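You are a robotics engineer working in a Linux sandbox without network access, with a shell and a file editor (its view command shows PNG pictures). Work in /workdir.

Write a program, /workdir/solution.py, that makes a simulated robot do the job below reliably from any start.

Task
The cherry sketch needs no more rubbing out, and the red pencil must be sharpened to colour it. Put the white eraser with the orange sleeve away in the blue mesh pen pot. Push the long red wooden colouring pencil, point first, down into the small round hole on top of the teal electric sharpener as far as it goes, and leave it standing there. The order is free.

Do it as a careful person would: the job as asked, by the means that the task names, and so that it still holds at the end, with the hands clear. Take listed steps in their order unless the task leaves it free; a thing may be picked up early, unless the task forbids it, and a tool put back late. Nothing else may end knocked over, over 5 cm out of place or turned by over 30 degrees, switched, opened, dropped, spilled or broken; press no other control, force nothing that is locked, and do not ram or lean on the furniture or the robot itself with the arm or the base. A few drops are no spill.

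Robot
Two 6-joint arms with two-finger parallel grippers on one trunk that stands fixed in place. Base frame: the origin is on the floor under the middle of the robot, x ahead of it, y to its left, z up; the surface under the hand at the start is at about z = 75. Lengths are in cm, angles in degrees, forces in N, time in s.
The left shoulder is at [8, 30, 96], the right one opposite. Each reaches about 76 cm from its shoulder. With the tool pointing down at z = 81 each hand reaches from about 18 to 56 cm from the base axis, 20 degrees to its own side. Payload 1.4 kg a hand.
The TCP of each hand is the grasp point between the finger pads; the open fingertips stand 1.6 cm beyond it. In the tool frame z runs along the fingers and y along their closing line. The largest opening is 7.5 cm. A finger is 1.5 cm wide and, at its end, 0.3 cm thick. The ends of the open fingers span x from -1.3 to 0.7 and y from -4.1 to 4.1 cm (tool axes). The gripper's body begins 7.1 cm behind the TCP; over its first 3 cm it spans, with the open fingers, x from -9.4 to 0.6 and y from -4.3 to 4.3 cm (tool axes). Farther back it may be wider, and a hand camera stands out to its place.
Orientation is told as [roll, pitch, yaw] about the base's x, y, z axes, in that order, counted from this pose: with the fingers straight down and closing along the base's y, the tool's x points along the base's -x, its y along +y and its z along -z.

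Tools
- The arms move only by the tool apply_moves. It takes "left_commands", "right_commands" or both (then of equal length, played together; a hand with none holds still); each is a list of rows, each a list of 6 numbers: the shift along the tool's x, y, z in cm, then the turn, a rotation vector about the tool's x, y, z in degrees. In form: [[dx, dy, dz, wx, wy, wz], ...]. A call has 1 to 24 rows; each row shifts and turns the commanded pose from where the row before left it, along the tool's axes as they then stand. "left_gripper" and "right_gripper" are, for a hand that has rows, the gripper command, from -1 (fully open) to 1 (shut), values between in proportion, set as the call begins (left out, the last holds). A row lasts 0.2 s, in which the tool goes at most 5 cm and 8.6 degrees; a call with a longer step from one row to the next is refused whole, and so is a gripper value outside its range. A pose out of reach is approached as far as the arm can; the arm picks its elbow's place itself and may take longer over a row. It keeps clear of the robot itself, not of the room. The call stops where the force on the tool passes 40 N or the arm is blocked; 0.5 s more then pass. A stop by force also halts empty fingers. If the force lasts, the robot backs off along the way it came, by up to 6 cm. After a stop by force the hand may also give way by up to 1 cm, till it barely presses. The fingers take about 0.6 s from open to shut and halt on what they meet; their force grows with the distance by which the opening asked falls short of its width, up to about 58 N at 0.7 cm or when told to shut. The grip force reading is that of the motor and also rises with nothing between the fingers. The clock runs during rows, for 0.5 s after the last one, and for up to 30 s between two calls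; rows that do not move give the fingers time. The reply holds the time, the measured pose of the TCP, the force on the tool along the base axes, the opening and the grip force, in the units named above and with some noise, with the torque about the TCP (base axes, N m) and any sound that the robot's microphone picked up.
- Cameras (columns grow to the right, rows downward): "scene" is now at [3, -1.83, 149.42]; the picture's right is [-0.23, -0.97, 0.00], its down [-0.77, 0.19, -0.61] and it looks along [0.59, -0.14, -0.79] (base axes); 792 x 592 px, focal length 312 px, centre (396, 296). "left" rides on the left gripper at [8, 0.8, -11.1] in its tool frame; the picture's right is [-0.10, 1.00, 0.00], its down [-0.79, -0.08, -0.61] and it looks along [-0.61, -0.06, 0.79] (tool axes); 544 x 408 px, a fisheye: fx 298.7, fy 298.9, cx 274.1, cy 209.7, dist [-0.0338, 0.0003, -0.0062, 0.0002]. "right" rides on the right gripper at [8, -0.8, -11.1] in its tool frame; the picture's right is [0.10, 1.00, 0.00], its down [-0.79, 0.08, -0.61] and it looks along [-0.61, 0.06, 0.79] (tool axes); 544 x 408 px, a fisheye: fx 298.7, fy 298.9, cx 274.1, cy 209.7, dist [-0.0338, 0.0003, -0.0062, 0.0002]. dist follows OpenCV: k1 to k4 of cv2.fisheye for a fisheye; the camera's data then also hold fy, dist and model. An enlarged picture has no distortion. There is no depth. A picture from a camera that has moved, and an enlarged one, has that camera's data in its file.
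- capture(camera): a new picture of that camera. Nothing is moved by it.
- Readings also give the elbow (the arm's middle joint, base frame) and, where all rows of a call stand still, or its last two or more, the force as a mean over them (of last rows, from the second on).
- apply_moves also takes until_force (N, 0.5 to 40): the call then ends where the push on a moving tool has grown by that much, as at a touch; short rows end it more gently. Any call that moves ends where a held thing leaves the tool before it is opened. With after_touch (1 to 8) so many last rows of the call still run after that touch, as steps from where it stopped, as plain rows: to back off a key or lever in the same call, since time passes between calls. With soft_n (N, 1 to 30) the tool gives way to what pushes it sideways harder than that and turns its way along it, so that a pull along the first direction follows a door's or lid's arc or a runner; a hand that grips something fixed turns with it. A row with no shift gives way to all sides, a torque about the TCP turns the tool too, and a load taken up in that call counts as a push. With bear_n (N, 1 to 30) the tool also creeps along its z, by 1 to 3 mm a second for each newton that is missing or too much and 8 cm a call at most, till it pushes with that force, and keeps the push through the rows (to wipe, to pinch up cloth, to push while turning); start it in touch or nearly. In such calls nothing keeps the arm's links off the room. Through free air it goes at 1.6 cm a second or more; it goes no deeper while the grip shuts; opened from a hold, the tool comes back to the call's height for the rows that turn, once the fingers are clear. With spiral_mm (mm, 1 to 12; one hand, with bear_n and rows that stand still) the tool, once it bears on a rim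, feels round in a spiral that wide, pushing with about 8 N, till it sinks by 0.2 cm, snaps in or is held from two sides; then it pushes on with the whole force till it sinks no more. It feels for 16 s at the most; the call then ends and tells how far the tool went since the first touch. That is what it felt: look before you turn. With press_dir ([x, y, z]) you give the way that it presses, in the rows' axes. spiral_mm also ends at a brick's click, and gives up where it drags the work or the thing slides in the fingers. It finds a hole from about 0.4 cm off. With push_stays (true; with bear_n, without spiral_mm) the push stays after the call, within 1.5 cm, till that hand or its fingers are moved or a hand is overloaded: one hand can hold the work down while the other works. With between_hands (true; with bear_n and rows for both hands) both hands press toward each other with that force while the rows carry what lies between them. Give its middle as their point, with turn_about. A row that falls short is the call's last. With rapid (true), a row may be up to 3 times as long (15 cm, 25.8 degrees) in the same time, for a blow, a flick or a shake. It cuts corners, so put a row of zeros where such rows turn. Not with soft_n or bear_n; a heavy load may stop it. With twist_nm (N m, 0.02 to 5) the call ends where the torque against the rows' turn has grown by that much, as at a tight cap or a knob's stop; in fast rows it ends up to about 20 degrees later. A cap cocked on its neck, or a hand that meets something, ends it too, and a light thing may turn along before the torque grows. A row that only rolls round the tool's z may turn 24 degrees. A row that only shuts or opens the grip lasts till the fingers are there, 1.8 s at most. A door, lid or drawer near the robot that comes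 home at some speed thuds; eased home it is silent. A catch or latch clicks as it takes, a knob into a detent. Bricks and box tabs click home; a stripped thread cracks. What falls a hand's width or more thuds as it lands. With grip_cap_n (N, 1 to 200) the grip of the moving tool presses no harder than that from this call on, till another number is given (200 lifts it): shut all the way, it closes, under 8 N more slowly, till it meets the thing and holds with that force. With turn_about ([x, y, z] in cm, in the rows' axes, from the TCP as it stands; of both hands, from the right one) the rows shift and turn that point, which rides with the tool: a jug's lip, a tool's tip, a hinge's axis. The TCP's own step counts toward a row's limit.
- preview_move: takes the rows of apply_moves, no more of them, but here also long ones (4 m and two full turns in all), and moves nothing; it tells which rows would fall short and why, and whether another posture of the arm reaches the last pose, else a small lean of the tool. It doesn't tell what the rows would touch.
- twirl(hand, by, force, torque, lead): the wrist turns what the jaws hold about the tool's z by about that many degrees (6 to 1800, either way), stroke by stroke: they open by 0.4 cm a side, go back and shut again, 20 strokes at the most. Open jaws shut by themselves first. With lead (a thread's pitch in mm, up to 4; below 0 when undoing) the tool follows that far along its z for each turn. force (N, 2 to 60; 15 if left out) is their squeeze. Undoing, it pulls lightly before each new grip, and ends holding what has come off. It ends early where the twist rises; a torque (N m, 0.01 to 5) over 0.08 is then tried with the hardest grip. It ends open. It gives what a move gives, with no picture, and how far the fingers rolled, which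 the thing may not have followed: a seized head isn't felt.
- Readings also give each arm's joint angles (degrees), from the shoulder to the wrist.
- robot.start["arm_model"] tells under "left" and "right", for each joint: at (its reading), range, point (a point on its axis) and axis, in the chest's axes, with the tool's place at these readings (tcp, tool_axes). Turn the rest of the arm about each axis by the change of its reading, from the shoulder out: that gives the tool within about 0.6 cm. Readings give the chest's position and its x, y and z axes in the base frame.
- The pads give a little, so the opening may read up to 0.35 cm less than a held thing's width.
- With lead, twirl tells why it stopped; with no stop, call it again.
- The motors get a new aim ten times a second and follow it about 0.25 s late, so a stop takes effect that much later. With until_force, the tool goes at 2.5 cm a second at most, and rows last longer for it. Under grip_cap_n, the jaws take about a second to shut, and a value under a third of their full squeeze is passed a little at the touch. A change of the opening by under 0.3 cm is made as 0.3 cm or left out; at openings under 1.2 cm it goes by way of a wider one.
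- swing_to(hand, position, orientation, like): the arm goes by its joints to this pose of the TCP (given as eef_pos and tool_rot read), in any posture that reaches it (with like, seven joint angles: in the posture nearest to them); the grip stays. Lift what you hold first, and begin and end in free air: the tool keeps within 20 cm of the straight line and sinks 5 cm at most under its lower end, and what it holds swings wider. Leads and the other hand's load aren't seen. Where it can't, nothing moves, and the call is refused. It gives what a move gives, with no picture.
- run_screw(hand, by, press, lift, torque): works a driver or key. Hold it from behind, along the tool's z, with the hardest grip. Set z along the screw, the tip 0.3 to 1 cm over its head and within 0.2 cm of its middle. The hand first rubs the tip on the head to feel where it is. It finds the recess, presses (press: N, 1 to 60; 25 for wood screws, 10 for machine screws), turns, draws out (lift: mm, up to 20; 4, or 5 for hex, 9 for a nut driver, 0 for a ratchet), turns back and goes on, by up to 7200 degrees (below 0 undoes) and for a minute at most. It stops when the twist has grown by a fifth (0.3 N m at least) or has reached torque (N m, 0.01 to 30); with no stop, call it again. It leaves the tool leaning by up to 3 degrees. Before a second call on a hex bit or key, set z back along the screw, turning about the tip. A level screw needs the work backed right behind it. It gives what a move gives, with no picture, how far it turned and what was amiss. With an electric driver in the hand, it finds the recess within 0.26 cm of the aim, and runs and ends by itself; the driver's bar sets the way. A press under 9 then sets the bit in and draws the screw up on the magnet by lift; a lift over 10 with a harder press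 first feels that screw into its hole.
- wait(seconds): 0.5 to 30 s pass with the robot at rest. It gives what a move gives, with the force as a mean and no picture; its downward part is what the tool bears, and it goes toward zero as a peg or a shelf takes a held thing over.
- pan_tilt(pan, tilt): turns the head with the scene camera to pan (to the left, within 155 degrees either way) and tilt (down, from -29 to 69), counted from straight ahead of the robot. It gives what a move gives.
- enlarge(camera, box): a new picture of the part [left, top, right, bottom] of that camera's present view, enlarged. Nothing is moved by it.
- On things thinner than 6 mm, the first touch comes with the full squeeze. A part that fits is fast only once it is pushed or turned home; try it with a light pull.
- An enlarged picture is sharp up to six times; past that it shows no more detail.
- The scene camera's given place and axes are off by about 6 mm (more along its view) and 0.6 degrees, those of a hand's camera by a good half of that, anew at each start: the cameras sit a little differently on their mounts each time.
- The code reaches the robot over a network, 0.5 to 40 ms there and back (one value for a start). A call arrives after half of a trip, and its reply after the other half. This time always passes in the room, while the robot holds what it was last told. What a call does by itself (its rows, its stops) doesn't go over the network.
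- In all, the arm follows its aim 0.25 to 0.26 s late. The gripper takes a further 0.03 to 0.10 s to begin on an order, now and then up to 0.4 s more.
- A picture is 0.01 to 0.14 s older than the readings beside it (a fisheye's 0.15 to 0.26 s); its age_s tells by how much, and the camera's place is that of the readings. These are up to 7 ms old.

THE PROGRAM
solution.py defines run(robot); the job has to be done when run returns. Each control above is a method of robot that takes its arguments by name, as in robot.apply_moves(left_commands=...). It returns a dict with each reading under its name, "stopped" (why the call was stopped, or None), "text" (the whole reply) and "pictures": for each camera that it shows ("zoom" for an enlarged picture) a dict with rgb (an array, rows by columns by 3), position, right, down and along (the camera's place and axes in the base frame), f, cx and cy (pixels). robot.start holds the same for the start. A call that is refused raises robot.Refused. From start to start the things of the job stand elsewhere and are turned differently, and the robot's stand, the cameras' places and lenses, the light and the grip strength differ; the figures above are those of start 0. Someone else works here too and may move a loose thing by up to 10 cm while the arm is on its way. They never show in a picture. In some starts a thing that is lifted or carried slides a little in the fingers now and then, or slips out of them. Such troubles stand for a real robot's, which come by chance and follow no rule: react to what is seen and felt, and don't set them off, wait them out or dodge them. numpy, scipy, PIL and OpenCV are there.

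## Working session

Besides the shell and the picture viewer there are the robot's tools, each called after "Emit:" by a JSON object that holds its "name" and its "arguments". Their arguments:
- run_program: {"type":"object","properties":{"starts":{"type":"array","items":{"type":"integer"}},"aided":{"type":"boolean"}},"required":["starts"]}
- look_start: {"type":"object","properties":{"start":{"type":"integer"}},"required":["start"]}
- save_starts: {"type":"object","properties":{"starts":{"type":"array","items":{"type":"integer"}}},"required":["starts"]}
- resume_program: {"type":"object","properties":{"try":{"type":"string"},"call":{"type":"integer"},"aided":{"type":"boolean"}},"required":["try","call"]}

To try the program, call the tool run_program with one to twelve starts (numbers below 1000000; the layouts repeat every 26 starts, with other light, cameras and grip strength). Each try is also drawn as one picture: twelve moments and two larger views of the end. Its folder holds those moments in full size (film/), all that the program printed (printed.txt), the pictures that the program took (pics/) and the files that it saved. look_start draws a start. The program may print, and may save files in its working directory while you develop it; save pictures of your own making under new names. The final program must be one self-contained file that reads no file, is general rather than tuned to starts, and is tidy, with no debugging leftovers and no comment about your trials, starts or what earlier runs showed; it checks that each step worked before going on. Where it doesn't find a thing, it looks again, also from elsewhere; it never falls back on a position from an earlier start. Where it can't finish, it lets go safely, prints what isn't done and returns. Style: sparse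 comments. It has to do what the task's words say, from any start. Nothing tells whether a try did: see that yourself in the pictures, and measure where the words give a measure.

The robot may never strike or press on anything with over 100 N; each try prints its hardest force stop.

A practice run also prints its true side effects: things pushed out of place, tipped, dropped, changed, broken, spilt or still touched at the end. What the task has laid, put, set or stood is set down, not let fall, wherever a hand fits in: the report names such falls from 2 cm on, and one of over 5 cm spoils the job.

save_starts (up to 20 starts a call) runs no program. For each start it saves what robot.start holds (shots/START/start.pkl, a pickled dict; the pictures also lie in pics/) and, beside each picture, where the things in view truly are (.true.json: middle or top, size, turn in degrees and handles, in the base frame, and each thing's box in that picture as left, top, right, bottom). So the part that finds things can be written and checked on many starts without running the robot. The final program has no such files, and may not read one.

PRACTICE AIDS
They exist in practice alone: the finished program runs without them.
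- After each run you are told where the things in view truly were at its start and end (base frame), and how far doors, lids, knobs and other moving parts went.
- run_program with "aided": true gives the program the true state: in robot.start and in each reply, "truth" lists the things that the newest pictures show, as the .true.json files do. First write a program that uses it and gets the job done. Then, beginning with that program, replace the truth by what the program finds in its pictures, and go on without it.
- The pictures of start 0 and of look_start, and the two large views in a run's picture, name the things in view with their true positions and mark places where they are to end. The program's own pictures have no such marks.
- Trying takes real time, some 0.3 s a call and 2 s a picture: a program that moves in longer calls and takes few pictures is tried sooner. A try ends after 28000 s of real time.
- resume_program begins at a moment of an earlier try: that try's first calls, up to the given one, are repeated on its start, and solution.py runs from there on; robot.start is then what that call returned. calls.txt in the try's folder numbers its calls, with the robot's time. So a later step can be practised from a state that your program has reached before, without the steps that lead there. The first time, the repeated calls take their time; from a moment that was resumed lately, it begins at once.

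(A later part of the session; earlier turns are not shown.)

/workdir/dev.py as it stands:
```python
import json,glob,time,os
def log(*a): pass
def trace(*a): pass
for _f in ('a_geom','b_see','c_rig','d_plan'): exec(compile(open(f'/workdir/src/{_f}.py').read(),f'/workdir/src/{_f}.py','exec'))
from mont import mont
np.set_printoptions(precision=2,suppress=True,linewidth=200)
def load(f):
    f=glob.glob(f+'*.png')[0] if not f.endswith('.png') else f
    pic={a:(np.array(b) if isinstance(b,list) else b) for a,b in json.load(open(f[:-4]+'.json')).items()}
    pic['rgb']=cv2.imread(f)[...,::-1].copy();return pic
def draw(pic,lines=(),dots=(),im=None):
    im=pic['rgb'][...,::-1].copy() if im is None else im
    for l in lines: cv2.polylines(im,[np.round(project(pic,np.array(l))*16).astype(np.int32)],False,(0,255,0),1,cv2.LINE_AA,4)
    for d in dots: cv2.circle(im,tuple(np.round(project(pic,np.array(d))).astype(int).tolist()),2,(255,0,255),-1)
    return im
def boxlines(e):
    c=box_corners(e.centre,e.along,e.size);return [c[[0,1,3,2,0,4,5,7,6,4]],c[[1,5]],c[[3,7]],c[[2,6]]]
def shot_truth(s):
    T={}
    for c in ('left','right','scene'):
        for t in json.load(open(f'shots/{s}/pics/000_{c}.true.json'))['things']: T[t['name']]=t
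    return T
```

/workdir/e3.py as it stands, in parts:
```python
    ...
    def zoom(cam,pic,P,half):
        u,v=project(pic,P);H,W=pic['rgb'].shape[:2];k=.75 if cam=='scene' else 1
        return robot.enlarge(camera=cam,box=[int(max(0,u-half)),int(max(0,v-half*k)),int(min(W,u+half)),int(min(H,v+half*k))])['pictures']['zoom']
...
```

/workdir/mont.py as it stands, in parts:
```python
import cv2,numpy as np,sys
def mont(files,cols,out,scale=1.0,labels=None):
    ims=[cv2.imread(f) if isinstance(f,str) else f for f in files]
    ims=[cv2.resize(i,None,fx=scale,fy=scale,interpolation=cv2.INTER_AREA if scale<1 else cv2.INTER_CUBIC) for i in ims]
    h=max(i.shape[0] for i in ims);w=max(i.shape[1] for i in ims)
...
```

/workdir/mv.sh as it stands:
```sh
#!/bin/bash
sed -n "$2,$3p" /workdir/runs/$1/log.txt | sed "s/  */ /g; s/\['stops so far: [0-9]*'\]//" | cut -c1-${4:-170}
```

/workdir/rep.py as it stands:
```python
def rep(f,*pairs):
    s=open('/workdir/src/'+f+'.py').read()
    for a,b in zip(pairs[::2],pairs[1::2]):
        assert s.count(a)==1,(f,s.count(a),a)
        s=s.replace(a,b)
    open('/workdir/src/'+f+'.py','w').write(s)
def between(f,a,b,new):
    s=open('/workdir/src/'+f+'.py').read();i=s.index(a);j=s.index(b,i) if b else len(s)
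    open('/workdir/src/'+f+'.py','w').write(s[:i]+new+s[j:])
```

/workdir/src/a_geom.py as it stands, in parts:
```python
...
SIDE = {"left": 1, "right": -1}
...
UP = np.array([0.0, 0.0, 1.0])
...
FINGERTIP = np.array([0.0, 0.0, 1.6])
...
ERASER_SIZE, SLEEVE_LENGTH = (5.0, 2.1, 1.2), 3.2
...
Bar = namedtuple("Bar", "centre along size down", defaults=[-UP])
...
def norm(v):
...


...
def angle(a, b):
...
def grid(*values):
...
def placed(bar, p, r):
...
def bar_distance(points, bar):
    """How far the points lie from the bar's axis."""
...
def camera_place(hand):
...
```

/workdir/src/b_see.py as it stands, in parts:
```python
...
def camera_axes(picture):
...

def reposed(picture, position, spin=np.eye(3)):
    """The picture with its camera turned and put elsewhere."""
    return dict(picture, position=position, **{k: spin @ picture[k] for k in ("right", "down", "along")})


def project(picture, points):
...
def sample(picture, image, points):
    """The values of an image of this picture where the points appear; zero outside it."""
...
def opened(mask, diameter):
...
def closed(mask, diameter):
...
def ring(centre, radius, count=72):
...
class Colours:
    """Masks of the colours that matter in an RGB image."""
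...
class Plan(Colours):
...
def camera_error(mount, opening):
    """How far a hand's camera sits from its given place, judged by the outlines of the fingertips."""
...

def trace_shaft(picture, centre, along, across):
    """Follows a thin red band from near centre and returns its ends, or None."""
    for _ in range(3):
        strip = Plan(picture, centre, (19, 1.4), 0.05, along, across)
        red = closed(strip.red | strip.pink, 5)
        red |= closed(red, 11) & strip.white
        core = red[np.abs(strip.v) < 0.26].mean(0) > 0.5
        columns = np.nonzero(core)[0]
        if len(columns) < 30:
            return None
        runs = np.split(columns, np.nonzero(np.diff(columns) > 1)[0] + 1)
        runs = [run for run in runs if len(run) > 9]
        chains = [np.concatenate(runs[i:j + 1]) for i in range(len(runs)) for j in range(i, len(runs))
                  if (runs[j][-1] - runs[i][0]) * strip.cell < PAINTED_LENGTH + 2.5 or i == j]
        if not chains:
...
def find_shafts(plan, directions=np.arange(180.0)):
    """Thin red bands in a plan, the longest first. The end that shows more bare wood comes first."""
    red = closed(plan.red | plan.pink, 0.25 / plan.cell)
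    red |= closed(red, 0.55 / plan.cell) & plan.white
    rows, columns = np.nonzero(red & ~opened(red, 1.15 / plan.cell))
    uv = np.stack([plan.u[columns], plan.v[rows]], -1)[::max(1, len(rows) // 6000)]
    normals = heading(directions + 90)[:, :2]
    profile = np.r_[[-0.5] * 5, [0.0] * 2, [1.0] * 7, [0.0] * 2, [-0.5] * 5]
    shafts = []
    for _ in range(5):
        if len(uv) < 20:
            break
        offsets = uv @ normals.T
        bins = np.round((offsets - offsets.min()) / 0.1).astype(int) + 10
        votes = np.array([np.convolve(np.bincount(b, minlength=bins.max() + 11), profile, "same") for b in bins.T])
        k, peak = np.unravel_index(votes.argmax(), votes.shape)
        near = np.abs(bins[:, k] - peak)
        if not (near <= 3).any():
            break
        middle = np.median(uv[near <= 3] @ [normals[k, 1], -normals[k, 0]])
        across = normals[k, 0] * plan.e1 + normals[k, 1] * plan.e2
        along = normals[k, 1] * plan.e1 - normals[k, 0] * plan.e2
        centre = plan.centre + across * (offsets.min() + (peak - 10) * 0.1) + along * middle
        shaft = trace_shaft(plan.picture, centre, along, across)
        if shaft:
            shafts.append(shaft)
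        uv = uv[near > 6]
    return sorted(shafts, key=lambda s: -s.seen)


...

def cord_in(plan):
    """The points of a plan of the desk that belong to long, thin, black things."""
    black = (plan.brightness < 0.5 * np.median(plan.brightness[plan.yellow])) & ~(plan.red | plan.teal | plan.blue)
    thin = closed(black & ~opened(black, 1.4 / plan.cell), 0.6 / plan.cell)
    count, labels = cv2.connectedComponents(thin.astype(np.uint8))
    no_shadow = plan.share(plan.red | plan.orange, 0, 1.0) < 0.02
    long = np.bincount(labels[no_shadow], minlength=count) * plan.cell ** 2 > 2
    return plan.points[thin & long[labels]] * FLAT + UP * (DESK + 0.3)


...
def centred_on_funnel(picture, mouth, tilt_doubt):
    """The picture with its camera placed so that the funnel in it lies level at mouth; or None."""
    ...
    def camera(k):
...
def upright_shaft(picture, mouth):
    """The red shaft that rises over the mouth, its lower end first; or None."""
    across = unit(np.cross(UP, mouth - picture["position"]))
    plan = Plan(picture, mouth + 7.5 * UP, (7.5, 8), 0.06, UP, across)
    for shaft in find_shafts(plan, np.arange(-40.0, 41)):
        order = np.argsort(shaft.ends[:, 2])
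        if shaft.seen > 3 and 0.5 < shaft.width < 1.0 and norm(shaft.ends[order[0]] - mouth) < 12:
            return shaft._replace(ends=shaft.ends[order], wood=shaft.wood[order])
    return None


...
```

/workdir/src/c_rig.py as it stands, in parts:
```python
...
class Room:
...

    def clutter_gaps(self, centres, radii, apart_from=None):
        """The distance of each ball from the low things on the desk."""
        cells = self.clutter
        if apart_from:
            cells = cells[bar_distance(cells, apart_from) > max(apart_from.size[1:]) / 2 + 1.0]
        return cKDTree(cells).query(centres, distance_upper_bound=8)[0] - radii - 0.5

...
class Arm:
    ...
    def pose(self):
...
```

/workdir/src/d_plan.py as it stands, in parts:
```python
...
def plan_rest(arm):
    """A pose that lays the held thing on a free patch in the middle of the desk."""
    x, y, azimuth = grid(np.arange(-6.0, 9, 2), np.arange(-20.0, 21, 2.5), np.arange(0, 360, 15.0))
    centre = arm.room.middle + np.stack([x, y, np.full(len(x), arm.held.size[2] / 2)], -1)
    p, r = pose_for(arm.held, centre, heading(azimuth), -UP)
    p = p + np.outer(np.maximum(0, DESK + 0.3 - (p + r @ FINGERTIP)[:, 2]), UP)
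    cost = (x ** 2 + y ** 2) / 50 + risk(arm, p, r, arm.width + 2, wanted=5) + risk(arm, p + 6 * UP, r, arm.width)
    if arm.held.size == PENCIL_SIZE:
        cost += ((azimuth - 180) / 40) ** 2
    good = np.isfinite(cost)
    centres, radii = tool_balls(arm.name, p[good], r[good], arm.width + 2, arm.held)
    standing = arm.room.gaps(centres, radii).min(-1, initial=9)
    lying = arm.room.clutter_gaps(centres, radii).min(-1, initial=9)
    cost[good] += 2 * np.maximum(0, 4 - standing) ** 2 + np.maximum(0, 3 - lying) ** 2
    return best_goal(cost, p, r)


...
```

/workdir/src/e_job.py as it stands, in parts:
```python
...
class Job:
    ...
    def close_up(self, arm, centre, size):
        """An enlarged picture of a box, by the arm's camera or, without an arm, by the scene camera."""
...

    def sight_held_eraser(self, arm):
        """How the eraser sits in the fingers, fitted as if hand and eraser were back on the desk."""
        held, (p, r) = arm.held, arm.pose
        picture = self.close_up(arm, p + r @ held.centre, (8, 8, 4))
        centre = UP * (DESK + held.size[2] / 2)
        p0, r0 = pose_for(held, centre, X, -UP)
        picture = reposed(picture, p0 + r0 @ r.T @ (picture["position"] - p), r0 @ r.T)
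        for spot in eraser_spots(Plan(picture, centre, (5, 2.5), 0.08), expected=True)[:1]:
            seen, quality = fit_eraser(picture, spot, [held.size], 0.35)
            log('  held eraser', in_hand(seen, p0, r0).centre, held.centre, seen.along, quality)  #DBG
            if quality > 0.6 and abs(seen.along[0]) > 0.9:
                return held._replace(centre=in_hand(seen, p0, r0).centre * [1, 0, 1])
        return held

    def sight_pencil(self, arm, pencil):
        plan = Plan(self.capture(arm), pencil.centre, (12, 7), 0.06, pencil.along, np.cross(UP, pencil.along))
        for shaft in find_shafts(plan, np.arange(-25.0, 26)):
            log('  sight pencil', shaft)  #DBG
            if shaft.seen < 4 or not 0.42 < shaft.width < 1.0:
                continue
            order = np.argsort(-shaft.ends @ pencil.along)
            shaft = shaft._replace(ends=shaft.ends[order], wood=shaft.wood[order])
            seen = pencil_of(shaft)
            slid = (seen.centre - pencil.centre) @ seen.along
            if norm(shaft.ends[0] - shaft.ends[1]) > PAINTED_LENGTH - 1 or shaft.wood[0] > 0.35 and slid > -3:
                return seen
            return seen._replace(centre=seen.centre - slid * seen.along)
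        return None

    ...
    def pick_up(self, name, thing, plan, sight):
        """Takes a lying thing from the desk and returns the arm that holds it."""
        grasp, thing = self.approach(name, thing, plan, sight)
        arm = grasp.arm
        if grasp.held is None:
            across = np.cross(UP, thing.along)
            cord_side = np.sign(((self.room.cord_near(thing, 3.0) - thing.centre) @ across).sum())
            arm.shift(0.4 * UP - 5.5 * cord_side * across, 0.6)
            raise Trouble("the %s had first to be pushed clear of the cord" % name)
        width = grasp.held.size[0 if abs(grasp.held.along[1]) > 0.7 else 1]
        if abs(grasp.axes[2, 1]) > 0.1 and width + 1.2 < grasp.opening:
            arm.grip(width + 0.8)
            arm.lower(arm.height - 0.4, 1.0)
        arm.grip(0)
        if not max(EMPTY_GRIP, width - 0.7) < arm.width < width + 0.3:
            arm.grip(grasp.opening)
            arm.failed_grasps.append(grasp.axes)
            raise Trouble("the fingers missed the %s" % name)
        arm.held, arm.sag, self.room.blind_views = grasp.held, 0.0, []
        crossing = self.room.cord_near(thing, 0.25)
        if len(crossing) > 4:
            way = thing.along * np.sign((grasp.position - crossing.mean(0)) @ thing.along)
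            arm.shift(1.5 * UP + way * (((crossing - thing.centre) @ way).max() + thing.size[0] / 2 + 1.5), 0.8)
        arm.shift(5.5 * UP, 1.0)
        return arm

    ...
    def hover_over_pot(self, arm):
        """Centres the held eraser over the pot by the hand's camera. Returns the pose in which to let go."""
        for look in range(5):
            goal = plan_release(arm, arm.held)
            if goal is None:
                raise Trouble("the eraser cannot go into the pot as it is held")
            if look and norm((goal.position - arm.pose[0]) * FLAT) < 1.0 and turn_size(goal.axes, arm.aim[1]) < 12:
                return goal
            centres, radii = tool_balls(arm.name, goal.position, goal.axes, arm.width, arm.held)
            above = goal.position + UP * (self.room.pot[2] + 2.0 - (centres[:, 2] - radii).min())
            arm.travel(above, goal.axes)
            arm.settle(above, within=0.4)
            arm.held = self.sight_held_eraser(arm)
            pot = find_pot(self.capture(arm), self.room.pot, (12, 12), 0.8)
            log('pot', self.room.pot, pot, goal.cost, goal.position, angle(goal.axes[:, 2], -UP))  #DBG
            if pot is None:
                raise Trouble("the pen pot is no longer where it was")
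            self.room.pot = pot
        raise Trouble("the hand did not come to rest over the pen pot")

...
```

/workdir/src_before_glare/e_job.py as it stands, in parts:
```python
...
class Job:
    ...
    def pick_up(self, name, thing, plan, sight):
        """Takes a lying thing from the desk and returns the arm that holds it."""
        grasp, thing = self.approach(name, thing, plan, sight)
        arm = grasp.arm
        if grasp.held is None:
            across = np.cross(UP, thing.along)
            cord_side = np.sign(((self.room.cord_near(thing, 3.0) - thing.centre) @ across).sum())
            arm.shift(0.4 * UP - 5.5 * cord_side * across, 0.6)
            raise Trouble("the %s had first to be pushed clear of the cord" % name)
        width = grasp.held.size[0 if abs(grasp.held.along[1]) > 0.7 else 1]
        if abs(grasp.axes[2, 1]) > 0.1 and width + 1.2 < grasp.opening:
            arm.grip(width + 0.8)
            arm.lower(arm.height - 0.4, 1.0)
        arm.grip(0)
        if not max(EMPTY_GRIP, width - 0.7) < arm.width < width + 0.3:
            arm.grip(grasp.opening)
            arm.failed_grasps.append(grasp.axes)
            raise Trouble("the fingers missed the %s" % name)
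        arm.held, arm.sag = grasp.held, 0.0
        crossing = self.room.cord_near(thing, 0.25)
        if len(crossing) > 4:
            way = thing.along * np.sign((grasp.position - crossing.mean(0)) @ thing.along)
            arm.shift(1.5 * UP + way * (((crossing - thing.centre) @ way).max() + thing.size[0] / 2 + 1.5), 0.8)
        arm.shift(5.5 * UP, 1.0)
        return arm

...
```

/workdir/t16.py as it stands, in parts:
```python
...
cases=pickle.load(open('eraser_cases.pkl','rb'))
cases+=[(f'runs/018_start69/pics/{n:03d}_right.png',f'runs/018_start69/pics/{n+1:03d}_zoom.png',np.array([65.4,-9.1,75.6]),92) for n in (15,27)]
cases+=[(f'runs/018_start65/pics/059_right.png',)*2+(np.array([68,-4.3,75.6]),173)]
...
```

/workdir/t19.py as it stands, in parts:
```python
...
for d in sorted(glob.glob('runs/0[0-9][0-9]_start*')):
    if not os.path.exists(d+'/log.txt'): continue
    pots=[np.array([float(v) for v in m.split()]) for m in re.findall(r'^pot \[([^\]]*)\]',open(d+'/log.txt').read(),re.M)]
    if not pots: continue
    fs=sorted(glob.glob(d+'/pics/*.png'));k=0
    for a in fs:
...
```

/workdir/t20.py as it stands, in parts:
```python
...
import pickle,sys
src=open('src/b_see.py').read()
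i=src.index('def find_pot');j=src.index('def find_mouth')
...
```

View /tmp/m.png

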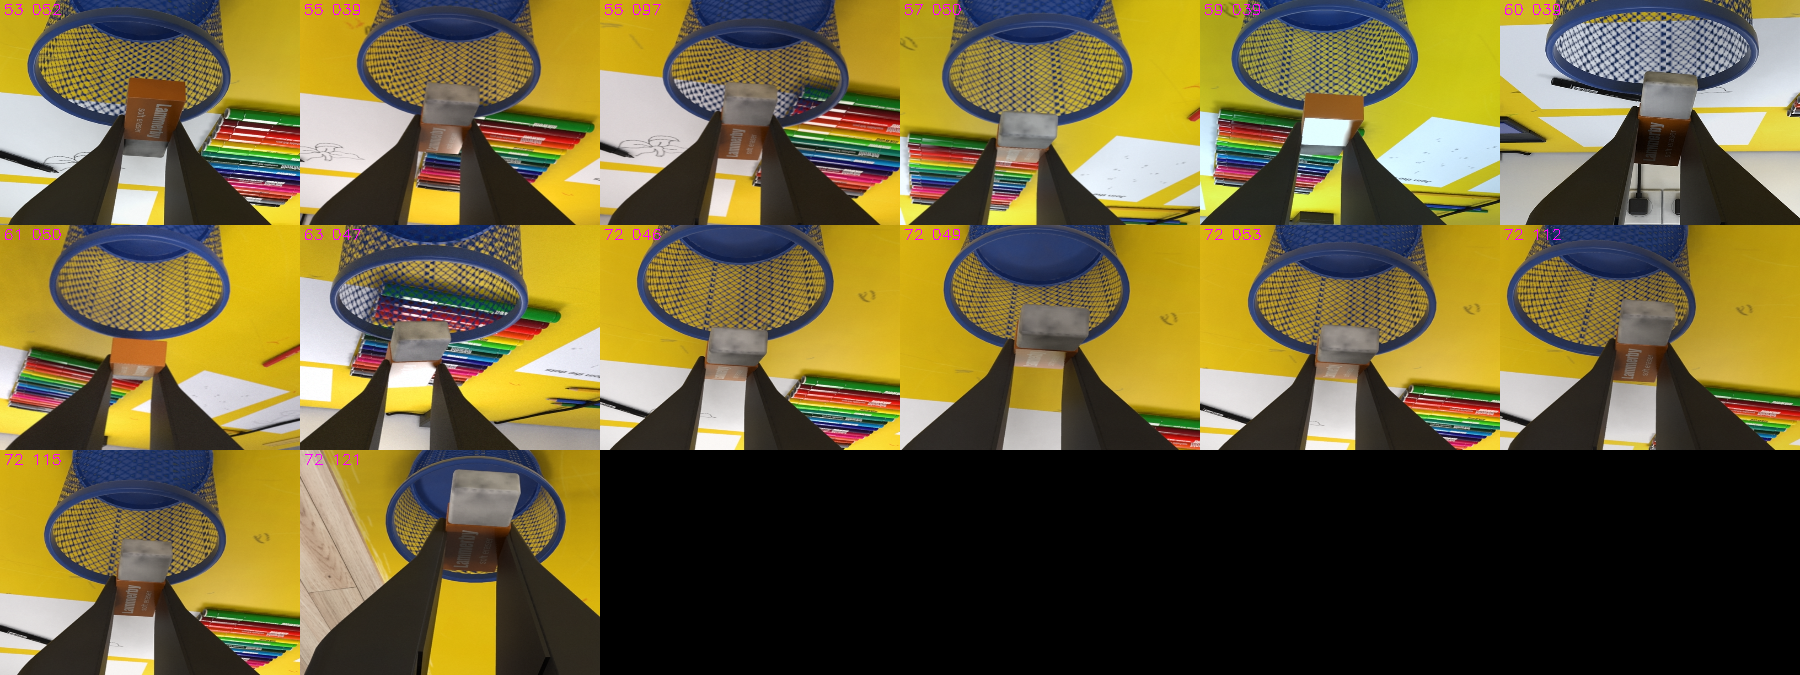

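```bash
cd /workdir && cat > /tmp/e.py <<'E'
from rep import *
rep('b_see','''def cord_in(plan):''','''def eraser_slip(picture, eraser):
    """How far the held eraser has slid between the pads, judged by the outline of its end that faces the camera."""
    forward = eraser.along * np.sign((picture["position"] - eraser.centre) @ eraser.along)
    frame = np.array([forward, np.cross(eraser.down, forward), eraser.down])
    steps = np.linspace(-0.8, 0.8, 10)
    edge = np.vstack([X + Z + np.outer(steps, Y), X + Y + np.outer(steps, Z), X - Y + np.outer(steps, Z)])
    edge = eraser.centre + (edge * (np.array(eraser.size) - [0, 0.06, 0.06]) / 2) @ frame
    outward = 0.1 * np.repeat([Z, Y, -Y], len(steps), 0) @ frame
    slide, sink = grid(np.arange(-2.0, 2.05, 0.1), np.arange(-1.0, 1.05, 0.07))
    slips = np.outer(slide, forward) + np.outer(sink, eraser.down)
    colours = Colours(picture["rgb"])
    layers = np.dstack([np.log(cv2.GaussianBlur(picture["rgb"].astype(np.float32), (0, 0), 1.5) + 20),
                        colours.orange | colours.pale]).astype(np.float32)
    inner, outer = (sample(picture, layers, slips[:, None] + edge + sign * outward) for sign in (-1, 1))
    contrast = np.minimum(norm((inner - outer)[..., :3]) / 0.5, 1)
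    score = (inner[..., 3] * (contrast - 0.25 * outer[..., 3])).mean(-1) - 0.03 * slide ** 2 - 0.15 * sink ** 2
    return slips[score.argmax()] * (score.max() > 0.55)


def cord_in(plan):''')
E
python3 /tmp/e.py; cat > t22.py <<'E'
from dev import *
import re
src=open('src/b_see.py').read();i=src.index('def eraser_slip');j=src.index('def cord_in')
exec(src[i:j].replace('    return slips','    global OUT;k=score.argmax();OUT=(slide[k],sink[k],score[k])\n    return slips'))
ims=[];lab=[]
for d in sorted(glob.glob('runs/0[12][0-9]_start*')):
    if d[5:8]<'016': continue
    L=open(d+'/log.txt').read().split('\n');leans=[];g=None
    for l in L:
        if l.startswith('grasp'): g=l
        if l.startswith('pot ['): leans.append((float(g.split('] ')[1].split()[0]),g.split()[1]))
    fs=sorted(glob.glob(d+'/pics/*.png'));k=0;last=None
    for a,b in zip(fs,fs[1:]):
        if a.endswith('zoom.png') and b.endswith('t.png') and int(os.path.basename(b)[:3])==int(os.path.basename(a)[:3])+1 and k<len(leans):
            A,B=load(a),load(b)
            if norm(A['position']-B['position'])<0.1 and A['position'][2]>88:
                lean,hand=leans[k];k+=1
                if last==lean: continue
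                last=lean
                S=load(d+f'/pics/000_{hand}');sg=SIDE[hand]
                M=np.array([[-0.10*sg,1,0],[-0.79,-0.08*sg,-0.61],[-0.61,-0.06*sg,0.79]]);U,_,V=np.linalg.svd(M);M=U@V
                def tool(P): r=camera_axes(P).T@M;return P['position']-r@camera_place(hand),r
                p,r=tool(S);err=camera_error(reposed(S,r.T@(S['position']-p),r.T),7.5)
                p,r=tool(B);A=reposed(A,A['position']+r@err)
                a_=np.radians(lean);side=np.array([np.cos(a_),0,-np.sin(a_)]);down=np.array([np.sin(a_),0,np.cos(a_)])
                c=FINGERTIP+down*(0.65*abs(np.sin(a_))-0.6);c=c-side*(c@side)+side*(0.018*lean-0.27)
                e=placed(Bar(c,side,ERASER_SIZE,down),p,r);s=eraser_slip(A,e)
                def bl(e):
                    c=e.centre+(np.array(grid(*[(-0.5,0.5)]*3)).T*e.size)@np.array([e.along,np.cross(e.down,e.along),e.down]);return [c[[0,1,3,2,0,4,5,7,6,4]],c[[1,5]],c[[3,7]],c[[2,6]]]
                im=draw(A,bl(e._replace(centre=e.centre+s)));uv=project(A,e.centre+e.along).astype(int);im=cv2.warpAffine(im,np.float32([[1,0,110-uv[0]],[0,1,100-uv[1]]]),(220,200))
                ims.append(im);lab.append('%s L%.0f %.1f %.1f s%.2f'%(d[-2:],lean,*OUT))
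mont(ims,8,'/tmp/m.png',1,lab)
E
python3 t22.py
```

```text
Traceback (most recent call last):
  File "/workdir/t22.py", line 8, in <module>
    L=open(d+'/log.txt').read().split('\n');leans=[];g=None
      ~~~~^^^^^^^^^^^^^^
FileNotFoundError: [Errno 2] No such file or directory: 'runs/017_start44/log.txt'
```

View /tmp/m.png

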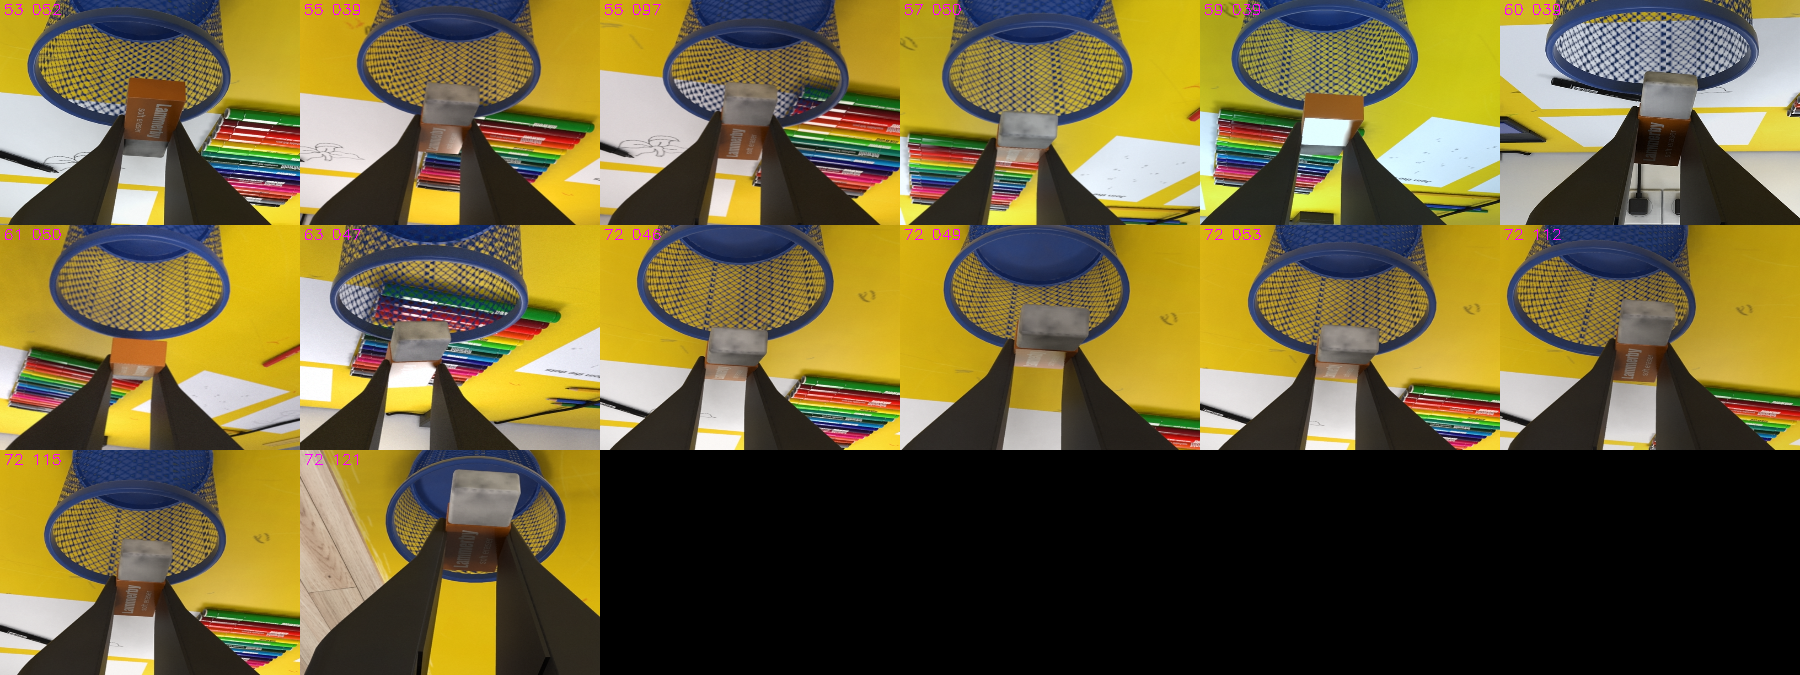

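```bash
cd /workdir && sed -i "s/if d\[5:8\]<'016': continue/if d[5:8]<'016' or d[5:8]=='017': continue/" t22.py && python3 t22.py && echo ok
```

```text
ok
```

View /tmp/m.png

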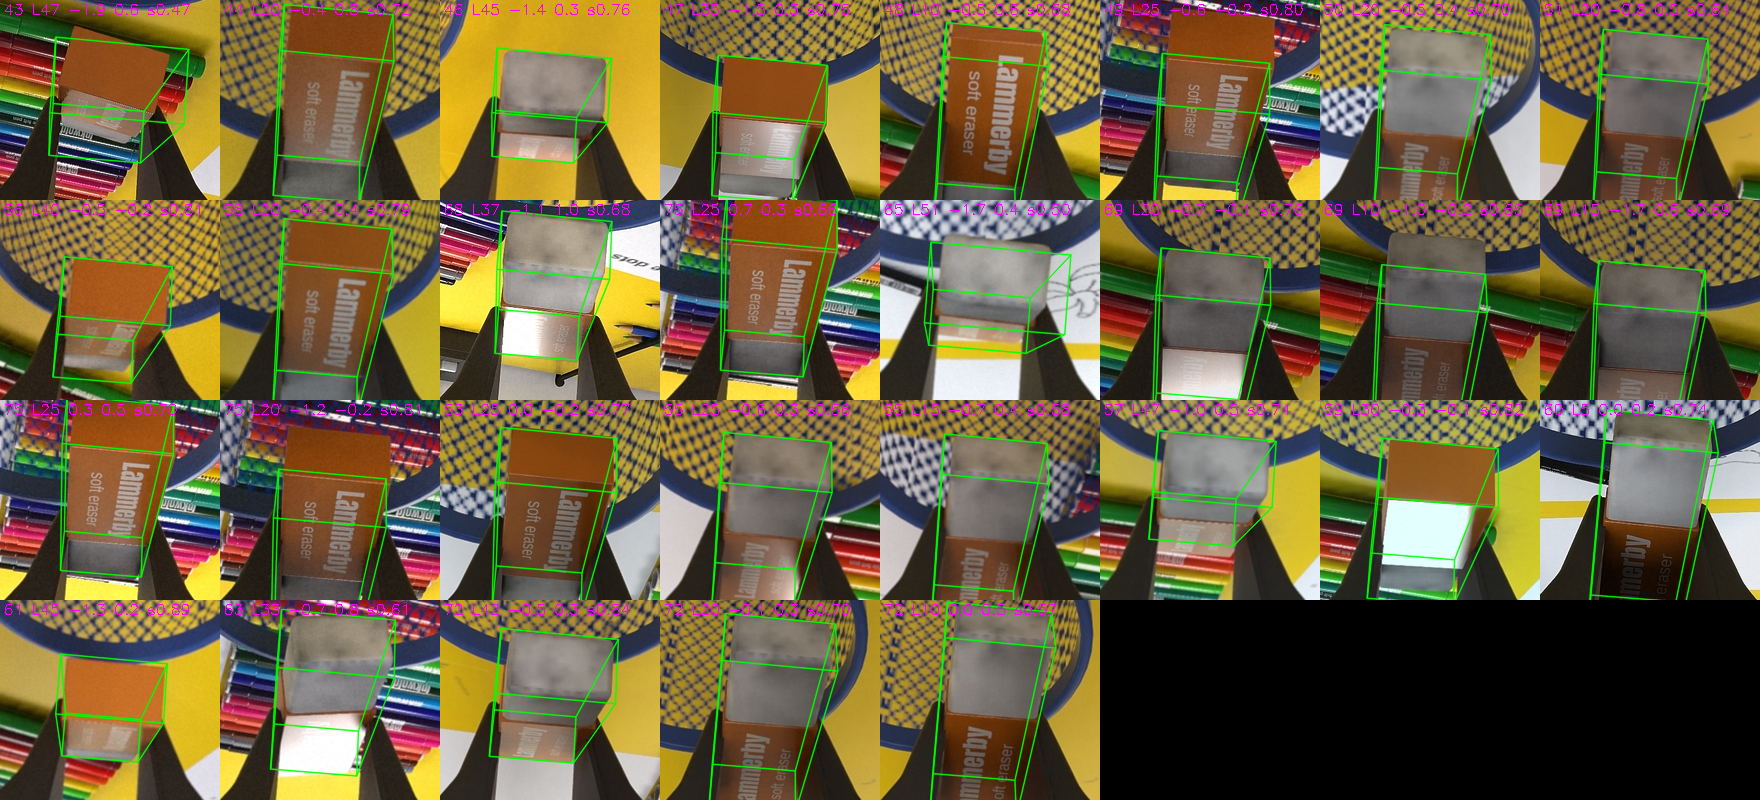

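```bash
cd /workdir && python3 - <<'E'
from rep import *
rep('b_see','''    return slips[score.argmax()] * (score.max() > 0.55)
''','''    return slips[score.argmax()] * (score.max() > max(0.55, score[norm(slips) < 0.6].max() + 0.1))
''','0.03 * slide ** 2 - 0.15 * sink ** 2','0.03 * slide ** 2 - 0.15 * (sink - 0.2) ** 2')
between('e_job','    def sight_held_eraser','    def sight_pencil','''    def sight_held_eraser(self, arm):
        """How the eraser now sits in the fingers."""
        eraser = placed(arm.held, *arm.pose)
        slip = eraser_slip(self.close_up(arm, eraser.centre, (8, 8, 4)), eraser)
        log('  held eraser', slip @ arm.pose[1])  #DBG
        return arm.held._replace(centre=arm.held.centre + slip @ arm.pose[1])

''')
E
sed -i 's/c=c-side\*(c@side)+side\*(0.018\*lean-0.27)/c=c+side*(0.018*lean-0.27)/; s/OUT=(slide\[k\],sink\[k\],score\[k\])/OUT=(slide[k],sink[k],score[k],score[norm(slips)<0.6].max())/; s/s%.2f.%(d/s%.2f %.2f'"'"'%(d/' t22.py; echo 'print("\n".join(" | ".join(lab[i:i+4]) for i in range(0,len(lab),4)))' >> t22.py; python3 t22.py; grep -n 'upright\|align\|TROUBLE\|^grasp\|TRUE' runs/020_start55/log.txt | sed -n '18,80p' | sed 's/  */ /g' | cut -c1-170
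```

```text
43 L47 -0.9 0.7 s0.62 0.51 | 44 L20 0.2 0.7 s0.76 0.68 | 46 L45 -1.0 0.5 s0.87 0.84 | 47 L35 -0.8 0.5 s0.82 0.82
48 L10 -0.3 0.8 s0.72 0.69 | 49 L25 0.4 0.6 s0.81 0.81 | 50 L20 -0.1 0.5 s0.75 0.75 | 51 L20 -0.4 0.7 s0.67 0.66
56 L40 0.1 0.1 s0.80 0.80 | 58 L20 0.1 0.5 s0.81 0.81 | 68 L37 -0.2 1.0 s0.76 0.39 | 75 L25 1.1 0.6 s0.65 0.60
65 L51 -0.8 0.5 s0.61 0.60 | 69 L20 -0.2 -0.0 s0.78 0.78 | 69 L10 -0.9 0.1 s0.68 0.62 | 69 L15 -1.3 0.6 s0.76 0.55
75 L25 0.9 0.6 s0.70 0.63 | 75 L20 -0.3 0.7 s0.84 0.84 | 53 L25 0.1 0.3 s0.75 0.75 | 55 L25 0.0 0.3 s0.59 0.59
55 L15 -0.4 0.5 s0.61 0.58 | 57 L47 0.0 0.5 s0.81 0.81 | 59 L30 0.2 0.1 s0.82 0.82 | 60 L5 0.0 0.5 s0.75 0.75
61 L45 -0.4 0.3 s0.95 0.95 | 63 L33 0.2 0.8 s0.65 0.49 | 72 L42 0.6 0.3 s0.84 0.82 | 72 L20 0.3 0.4 s0.73 0.73
72 L10 0.3 0.5 s0.60 0.60
125:grasp right 6.87 [43.43 -2.08 76.69] 10.00 2.40 [0.00 0.00 3.00]
154: upright [3.24 -0.77 149.55] ([45.91 6.84 90.41 45.88 6.97 98.51] 0.65 8.10 [1.00 0.00])
155: upright [46.08 -15.56 100.17] None
156:TROUBLE the pencil does not show over the sharpener
168:TRUE blunt co [57.80 18.10 75.90] 86 moved 1.6 210.00 [56.83 19.24 77.11]
170:TRUE blunt co [65.10 25.00 75.40] 90 moved 10.1 212.30 [55.57 19.52 82.24]
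180:grasp left 4.35 [65.32 26.06 76.59] 45.00 3.60 [-9.10 9.28 11.00]
184:grasp left 5.66 [64.61 24.92 76.59] 45.00 3.60 [0.00 0.00 6.00]
187:grasp left 5.00 [65.16 25.38 76.59] 45.00 3.60 [0.00 0.00 3.00]
200:TRUE blunt co [65.50 25.40 75.40] 90 moved 0.6 240.90 [65.93 25.69 76.48]
207: upright [3.78 -0.91 149.43] ([46.50 7.24 93.98 46.53 7.14 107.97] 0.75 13.05 [0.99 0.00])
208: upright [44.61 -14.32 102.55] ([47.18 7.66 93.28 47.68 7.62 104.27] 0.95 11.05 [1.00 0.00])
209:align [0.66 -0.36 4.91] [-0.05 -0.00 -1.00] 2.64
212: upright [3.97 -0.90 149.59] ([46.43 7.58 88.81 46.42 7.64 105.21] 0.75 15.75 [0.75 -0.50])
213: upright [44.54 -14.33 102.59] None
214:TROUBLE the pencil does not show over the sharpener
236:grasp right 1.97 [43.71 -17.49 76.60] 0.00 3.60 [0.00 0.00 11.00]
240:grasp right 2.61 [42.20 -17.22 76.60] 0.00 3.60 [0.00 0.00 6.00]
243:grasp right 2.00 [42.30 -17.28 76.60] 0.00 3.60 [0.00 0.00 3.00]
254:TRUE blunt co [41.80 -18.20 75.40] 90 moved 0.9 314.70 [41.55 -17.48 76.42]
261: upright [2.75 -0.44 149.32] ([45.37 8.43 92.95 45.37 8.42 107.15] 0.80 12.25 [0.76 0.00])
262: upright [40.33 29.72 101.96] ([45.55 8.21 92.96 44.97 8.07 104.04] 0.75 10.40 [1.00 0.00])
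263:align [0.16 0.29 4.56] [0.05 0.01 -1.00] 3.07
266: upright [3.01 -0.46 149.63] ([45.40 8.26 89.06 45.41 8.22 105.31] 0.70 14.25 [0.62 -0.50])
267: upright [40.33 29.68 101.92] ([45.33 8.15 89.42 45.25 8.14 104.01] 0.75 13.55 [0.92 0.00])
268:align [-0.10 0.07 0.97] [0.00 0.00 -1.00] 0.34
279:TRUE blunt co [45.20 8.40 91.60] 175 moved 0.4 344.50 [45.49 6.63 91.78]
283: upright [2.32 -0.53 149.19] ([45.41 8.24 85.56 45.36 8.48 98.95] 0.70 13.05 [0.00 -0.50])
284: upright [40.44 29.28 101.95] ([45.30 8.15 86.50 44.32 7.92 99.66] 0.70 13.00 [0.00 -0.50])
```

```bash
cd /workdir && python3 - <<'E'
from rep import *
rep('b_see','(sink - 0.2) ** 2','(sink - 0.3) ** 2')
rep('e_job','''            arm.held = self.sight_held_eraser(arm)
''','''            if look == 0:
                arm.held = self.sight_held_eraser(arm)
''')
from dev import *
fs=[f for f in sorted(glob.glob('runs/020_start55/pics/*zoom.png')) if norm(load(f)['position']-[45,-15,101])<5 or norm(load(f)['position']-[40.3,29.7,102])<3]
print(fs);mont(fs[:4],4,'/tmp/m.png',0.85)
E
./mv.sh 020_start55 157 171 200
```

```text
['runs/020_start55/pics/160_zoom.png', 'runs/020_start55/pics/208_zoom.png', 'runs/020_start55/pics/212_zoom.png', 'runs/020_start55/pics/258_zoom.png', 'runs/020_start55/pics/262_zoom.png', 'runs/020_start55/pics/277_zoom.png']
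 mv r 191.40 at [36.76 -46.29 93.86] err [0.16 -0.02 -0.15] 0.90 F [4.1, -0.5, 0.6] w 7.45 
 mv l 196.80 at [51.31 13.71 95.15] err [-0.04 0.05 0.22] 1.00 F [-10.2, -0.5, -1.0] w 0.60 true [50.6, 12.0, 94.8] -5.0 105 inhand [-0.08 -0.15 0.4 ]
 mv l 200.50 at [56.05 19.54 81.41] err [0.24 -0.11 0.80] 0.90 F [-0.5, -1.0, 1.4] w 0.60 true [56.5, 18.0, 81.2] 52.0 92 inhand [-0.44 -0.04 0.44]
 mv l 201.80 at [56.12 19.65 79.66] err [0.31 -0.00 0.65] 0.80 F [0.9, 0.6, 1.7] w 0.60 true [56.6, 18.1, 79.5] 54.0 92 inhand [-0.4 -0.06 0.41]
 mv l 203.20 at [55.98 19.61 78.04] err [0.22 0.02 0.63] 0.80 F [-1.4, -0.3, 1.4] w 0.60 true [56.5, 18.1, 77.8] 55.0 92 inhand [-0.47 -0.11 0.46]
 mv l 204.30 at [56.01 19.59 77.46] err [0.20 0.04 0.75] 0.70 F [-4.4, -1.1, 2.4] w 0.60 true [56.5, 18.1, 77.3] 53.0 92 inhand [-0.44 -0.09 0.38]
 mv l 205.40 at [56.03 19.43 77.19] err [0.20 -0.09 1.18] 0.90 F [-3.6, 0.1, 4.7] w 0.60 true [56.6, 17.9, 77.1] 41.0 91 inhand [-0.37 -0.16 0.37]
 mv l 206.50 at [56.20 19.20 77.06] err [0.37 -0.32 1.75] 1.90 F [-6.8, -1.3, 6.9] w 0.60 true [56.7, 17.8, 77.0] 13.0 90 inhand [-0.49 -0.13 0.29]
 mv l 207.60 at [56.22 19.11 77.00] err [0.39 -0.41 2.39] 2.90 F [-2.1, 0.5, 5.9] w 0.60 true [56.7, 17.7, 77.0] -21.0 89 inhand [-0.47 -0.11 0.27]
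 mv l 208.50 at [56.16 19.11 77.07] err [0.33 -0.41 1.12] 2.80 F [2.9, 2.1, 1.8] w 0.60 true [56.7, 17.8, 77.0] -21.0 89 inhand [-0.57 -0.19 0.27]
 lower: off 0.46
TRUE blunt co [57.80 18.10 75.90] 86 moved 1.6 210.00 [56.83 19.24 77.11]
 mv l 210.00 at [56.83 19.24 77.11] err [1.00 -0.28 1.16] 3.40 F [2.9, 1.2, 0.8] w 2.60 
TRUE blunt co [65.10 25.00 75.40] 90 moved 10.1 212.30 [55.57 19.52 82.24]
 mv l 212.30 at [55.57 19.52 82.24] err [-0.26 0.00 -0.71] 1.20 F [-0.1, -0.6, -3.3] w 2.60 
```

View /tmp/m.png

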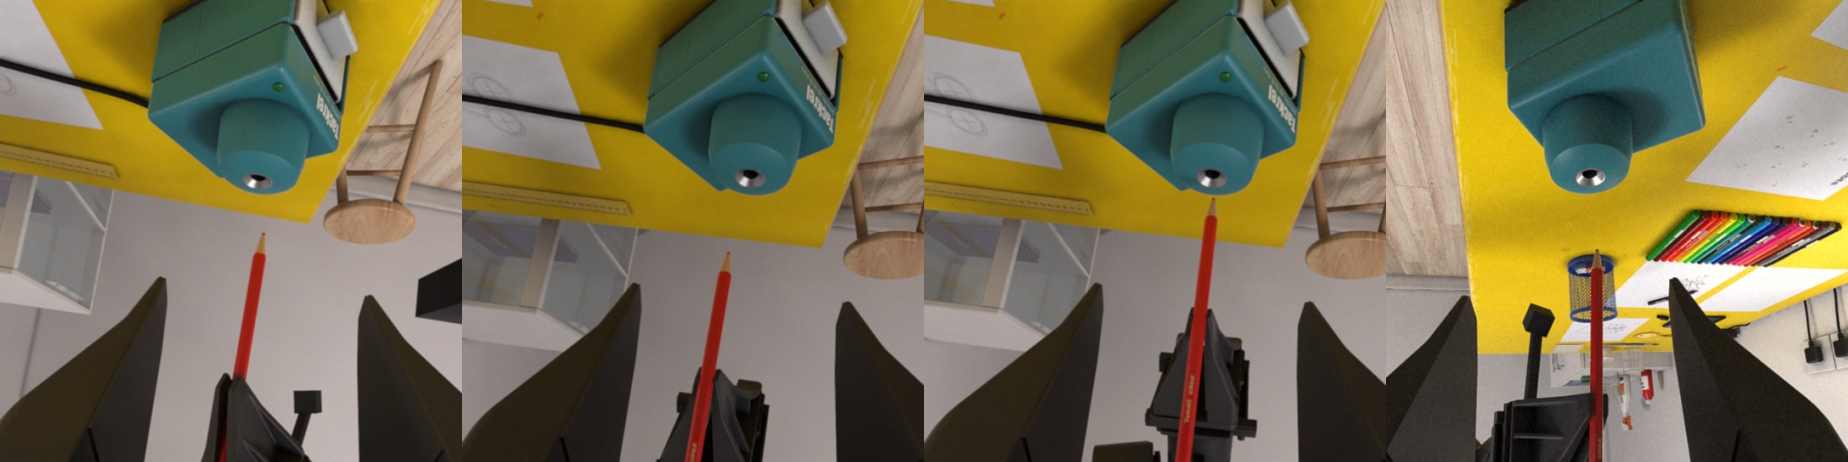

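```bash
cd /workdir && python3 - <<'E'
from rep import *
rep('b_see','''def trace_shaft(''','''def red_paint(plan):
    """The red in a plan, with the streaks that glare turns pink or white."""
    red = closed(plan.red | plan.pink & ~opened(plan.white, 0.9 / plan.cell), 0.25 / plan.cell)
    return red | closed(red, 0.55 / plan.cell) & plan.white


def trace_shaft(''',
'''        red = closed(strip.red | strip.pink, 5)
        red |= closed(red, 11) & strip.white
''','''        red = red_paint(strip)
''',
'''    red = closed(plan.red | plan.pink, 0.25 / plan.cell)
    red |= closed(red, 0.55 / plan.cell) & plan.white
''','''    red = red_paint(plan)
''',
'if shaft.seen > 3 and 0.5 < shaft.width < 1.0 and','if shaft.seen > 3 and 0.45 < shaft.width < 1.05 and')
rep('d_plan','''    lying = arm.room.clutter_gaps(centres, radii).min(-1, initial=9)
''','''    lying = np.minimum(arm.room.clutter_gaps(centres, radii), cKDTree(arm.room.cord).query(centres)[0] - radii)
    lying = lying.min(-1, initial=9)
''')
rep('c_rig','''    def clutter_gaps(self, centres, radii, apart_from=None):
        """The distance of each ball from the low things on the desk."""
        cells = self.clutter
        if apart_from:
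            cells = cells[bar_distance(cells, apart_from) > max(apart_from.size[1:]) / 2 + 1.0]
        return''','''    def clutter_without(self, bar):
        return self.clutter[bar_distance(self.clutter, bar) > max(bar.size[1:]) / 2 + 1.0]

    def clutter_gaps(self, centres, radii, apart_from=None):
        """The distance of each ball from the low things on the desk."""
        cells = self.clutter_without(apart_from) if apart_from else self.clutter
        return''')
rep('e_job','''        arm.held, arm.sag, self.room.blind_views = grasp.held, 0.0, []
''','''        arm.held, arm.sag = grasp.held, 0.0
        self.room.clutter, self.room.blind_views = self.room.clutter_without(thing), []
''')
from dev import *
fs=sorted(glob.glob('runs/020_start59/pics/*zoom.png'));m=np.array([42.8,21.3,86.8]);ims=[]
fs=[f for f in fs if load(f)['rgb'].shape[0]>0 and angle(m+5*UP-load(f)['position'],load(f)['along'])<60 and int(f[-12:-9])>90]
for f in fs:
    P=load(f);sc=P['position'][2]>140;Q=centred_on_funnel(P,m,0.5 if sc else 4.0)
    if Q is None: continue
    s=upright_shaft(Q,m);print(f[-12:],P['position'],Q['position'],s and (s.ends-m,s.width))
    if s: ims.append(draw(Q,[ring(m,1.0)],s.ends))
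mont(ims[-6:],3,'/tmp/m.png',0.8)
for s in (160,212):
    P=load(f'runs/020_start55/pics/{s}_zoom.png');m=np.array([45.8,8.4,86.8]);print(upright_shaft(centred_on_funnel(P,m,4.0),m))
E
grep -n 'upright\|stands' runs/020_start59/log.txt | sed 's/  */ /g' | cut -c1-150
```

```text
104_zoom.png [  3.01  -0.65 149.21] [  1.82  -0.22 149.23] (array([[ 0.17, -0.33,  4.99],
       [ 0.52, -1.  , 12.05]]), np.float64(0.65))
105_zoom.png [ 43.85  -7.73 102.04] [ 44.49  -9.32 102.18] (array([[ 0.91,  0.05,  4.59],
       [ 1.59,  0.09, 19.38]]), np.float64(0.8))
109_zoom.png [  3.01  -0.65 149.21] [  1.91  -0.13 149.3 ] (array([[-0.01,  0.03,  1.96],
       [-0.04,  0.08,  9.11]]), np.float64(0.65))
110_zoom.png [ 43.86  -7.72 102.05] [ 44.44  -9.15 102.26] (array([[ 0.05,  0.  ,  2.39],
       [-0.16, -0.01, 19.04]]), np.float64(0.75))
126_zoom.png [  3.01  -0.65 149.21] [  1.91  -0.22 149.28] (array([[ 0.02, -0.03, -1.16],
       [ 0.24, -0.46, 14.08]]), np.float64(0.7000000000000001))
127_zoom.png [ 43.93  -7.65 102.08] [ 44.45  -8.8  103.01] (array([[ 0.08,  0.  , -0.42],
       [ 0.72,  0.04, 14.17]]), np.float64(0.8))
137_zoom.png [  3.01  -0.65 149.21] [  1.76  -0.23 149.22] (array([[ 0.01, -0.03, -1.13],
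       [ 0.01, -0.01, 14.97]]), np.float64(0.7000000000000001))
138_zoom.png [ 43.96  -7.61 102.06] [ 44.48  -8.76 103.36] (array([[ 0.07,  0.  , -0.44],
       [ 1.39,  0.08, 14.2 ]]), np.float64(0.75))
150_zoom.png [  3.01  -0.65 149.21] [  1.93  -0.15 149.32] (array([[ 0.02, -0.04, -1.16],
       [ 0.23, -0.43, 14.83]]), np.float64(0.7000000000000001))
151_zoom.png [ 43.97  -7.58 101.98] [ 44.38  -8.7  103.16] (array([[ 0.06,  0.  , -0.44],
       [ 1.41,  0.07, 14.2 ]]), np.float64(0.8))
154_zoom.png [  3.01  -0.65 149.21] [  2.68   0.27 149.75] (array([[ 0.01, -0.02, -1.08],
       [ 0.22, -0.42, 14.92]]), np.float64(0.6000000000000001))
155_zoom.png [  3.01  -0.65 149.21] [  1.85  -0.25 149.24] (array([[ 0.02, -0.03, -1.19],
       [ 0.23, -0.44, 14.8 ]]), np.float64(0.7000000000000001))
156_zoom.png [  3.01  -0.65 149.21] [  2.65   0.32 149.55] (array([[ 0.01, -0.02, -1.06],
       [ 0.21, -0.4 , 14.83]]), np.float64(0.6000000000000001))
158_zoom.png [  3.01  -0.65 149.21] [  2.87   0.3  149.73] (array([[ 0.01, -0.02, -1.1 ],
       [ 0.23, -0.43, 14.9 ]]), np.float64(0.6000000000000001))
159_zoom.png [  3.01  -0.65 149.21] [  1.83  -0.27 149.2 ] (array([[ 0.02, -0.04, -1.17],
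       [ 0.23, -0.44, 14.77]]), np.float64(0.7000000000000001))
Shaft(ends=array([[ 45.05,   8.39,  91.58],
       [ 45.57,   8.4 , 104.37]]), width=np.float64(0.8500000000000001), seen=np.float64(7.800000000000001), wood=array([1., 0.]))
Shaft(ends=array([[ 45.51,   8.42,  89.44],
       [ 45.49,   8.43, 104.14]]), width=np.float64(0.9500000000000001), seen=np.float64(14.700000000000001), wood=array([1., 0.]))
61:scene stands None
101: upright [1.94 -0.76 149.22] ([43.11 20.44 91.79 43.46 19.77 98.85] 0.65 7.10 [0.86 0.00])
102: upright [44.64 -9.78 102.11] ([43.87 20.82 91.40 44.55 20.86 106.14] 0.85 9.20 [0.97 0.00])
106: upright [2.15 -0.62 149.37] ([42.93 20.79 88.81 42.89 20.86 95.91] 0.65 7.15 [0.56 0.00])
107: upright [44.57 -9.65 102.29] ([42.98 20.77 89.18 42.78 20.76 105.78] 0.78 11.25 [0.96 0.00])
122: upright [2.05 -0.75 149.28] ([42.95 20.73 85.67 43.18 20.31 100.86] 0.70 13.80 [0.00 -0.28])
123: upright [44.62 -9.26 103.19] ([43.00 20.77 86.38 43.70 20.81 100.96] 0.85 14.50 [0.00 -0.26])
124:stands [0.77 -0.21 14.18] 0.90
134: upright [1.90 -0.76 149.22] ([42.95 20.74 85.67 42.94 20.75 101.77] 0.70 14.50 [0.00 0.00])
135: upright [44.60 -9.23 103.38] ([43.01 20.77 86.38 44.29 20.84 100.97] 0.75 14.45 [0.00 -0.50])
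136:stands [1.35 0.69 14.12] 0.90
149: upright [2.07 -0.67 149.33] ([42.95 20.73 85.64 43.17 20.33 101.63] 0.70 14.75 [0.00 0.00])
150: upright [44.51 -9.18 103.41] ([42.98 20.77 86.37 44.34 20.84 101.06] 0.80 14.60 [0.00 -0.45])
151:stands [1.40 0.14 14.25] 1.02
157:scene stands [0.01 -0.02 -1.15 0.22 -0.41 14.80]
166:scene stands [0.01 -0.02 -1.17 0.22 -0.42 14.77]
```

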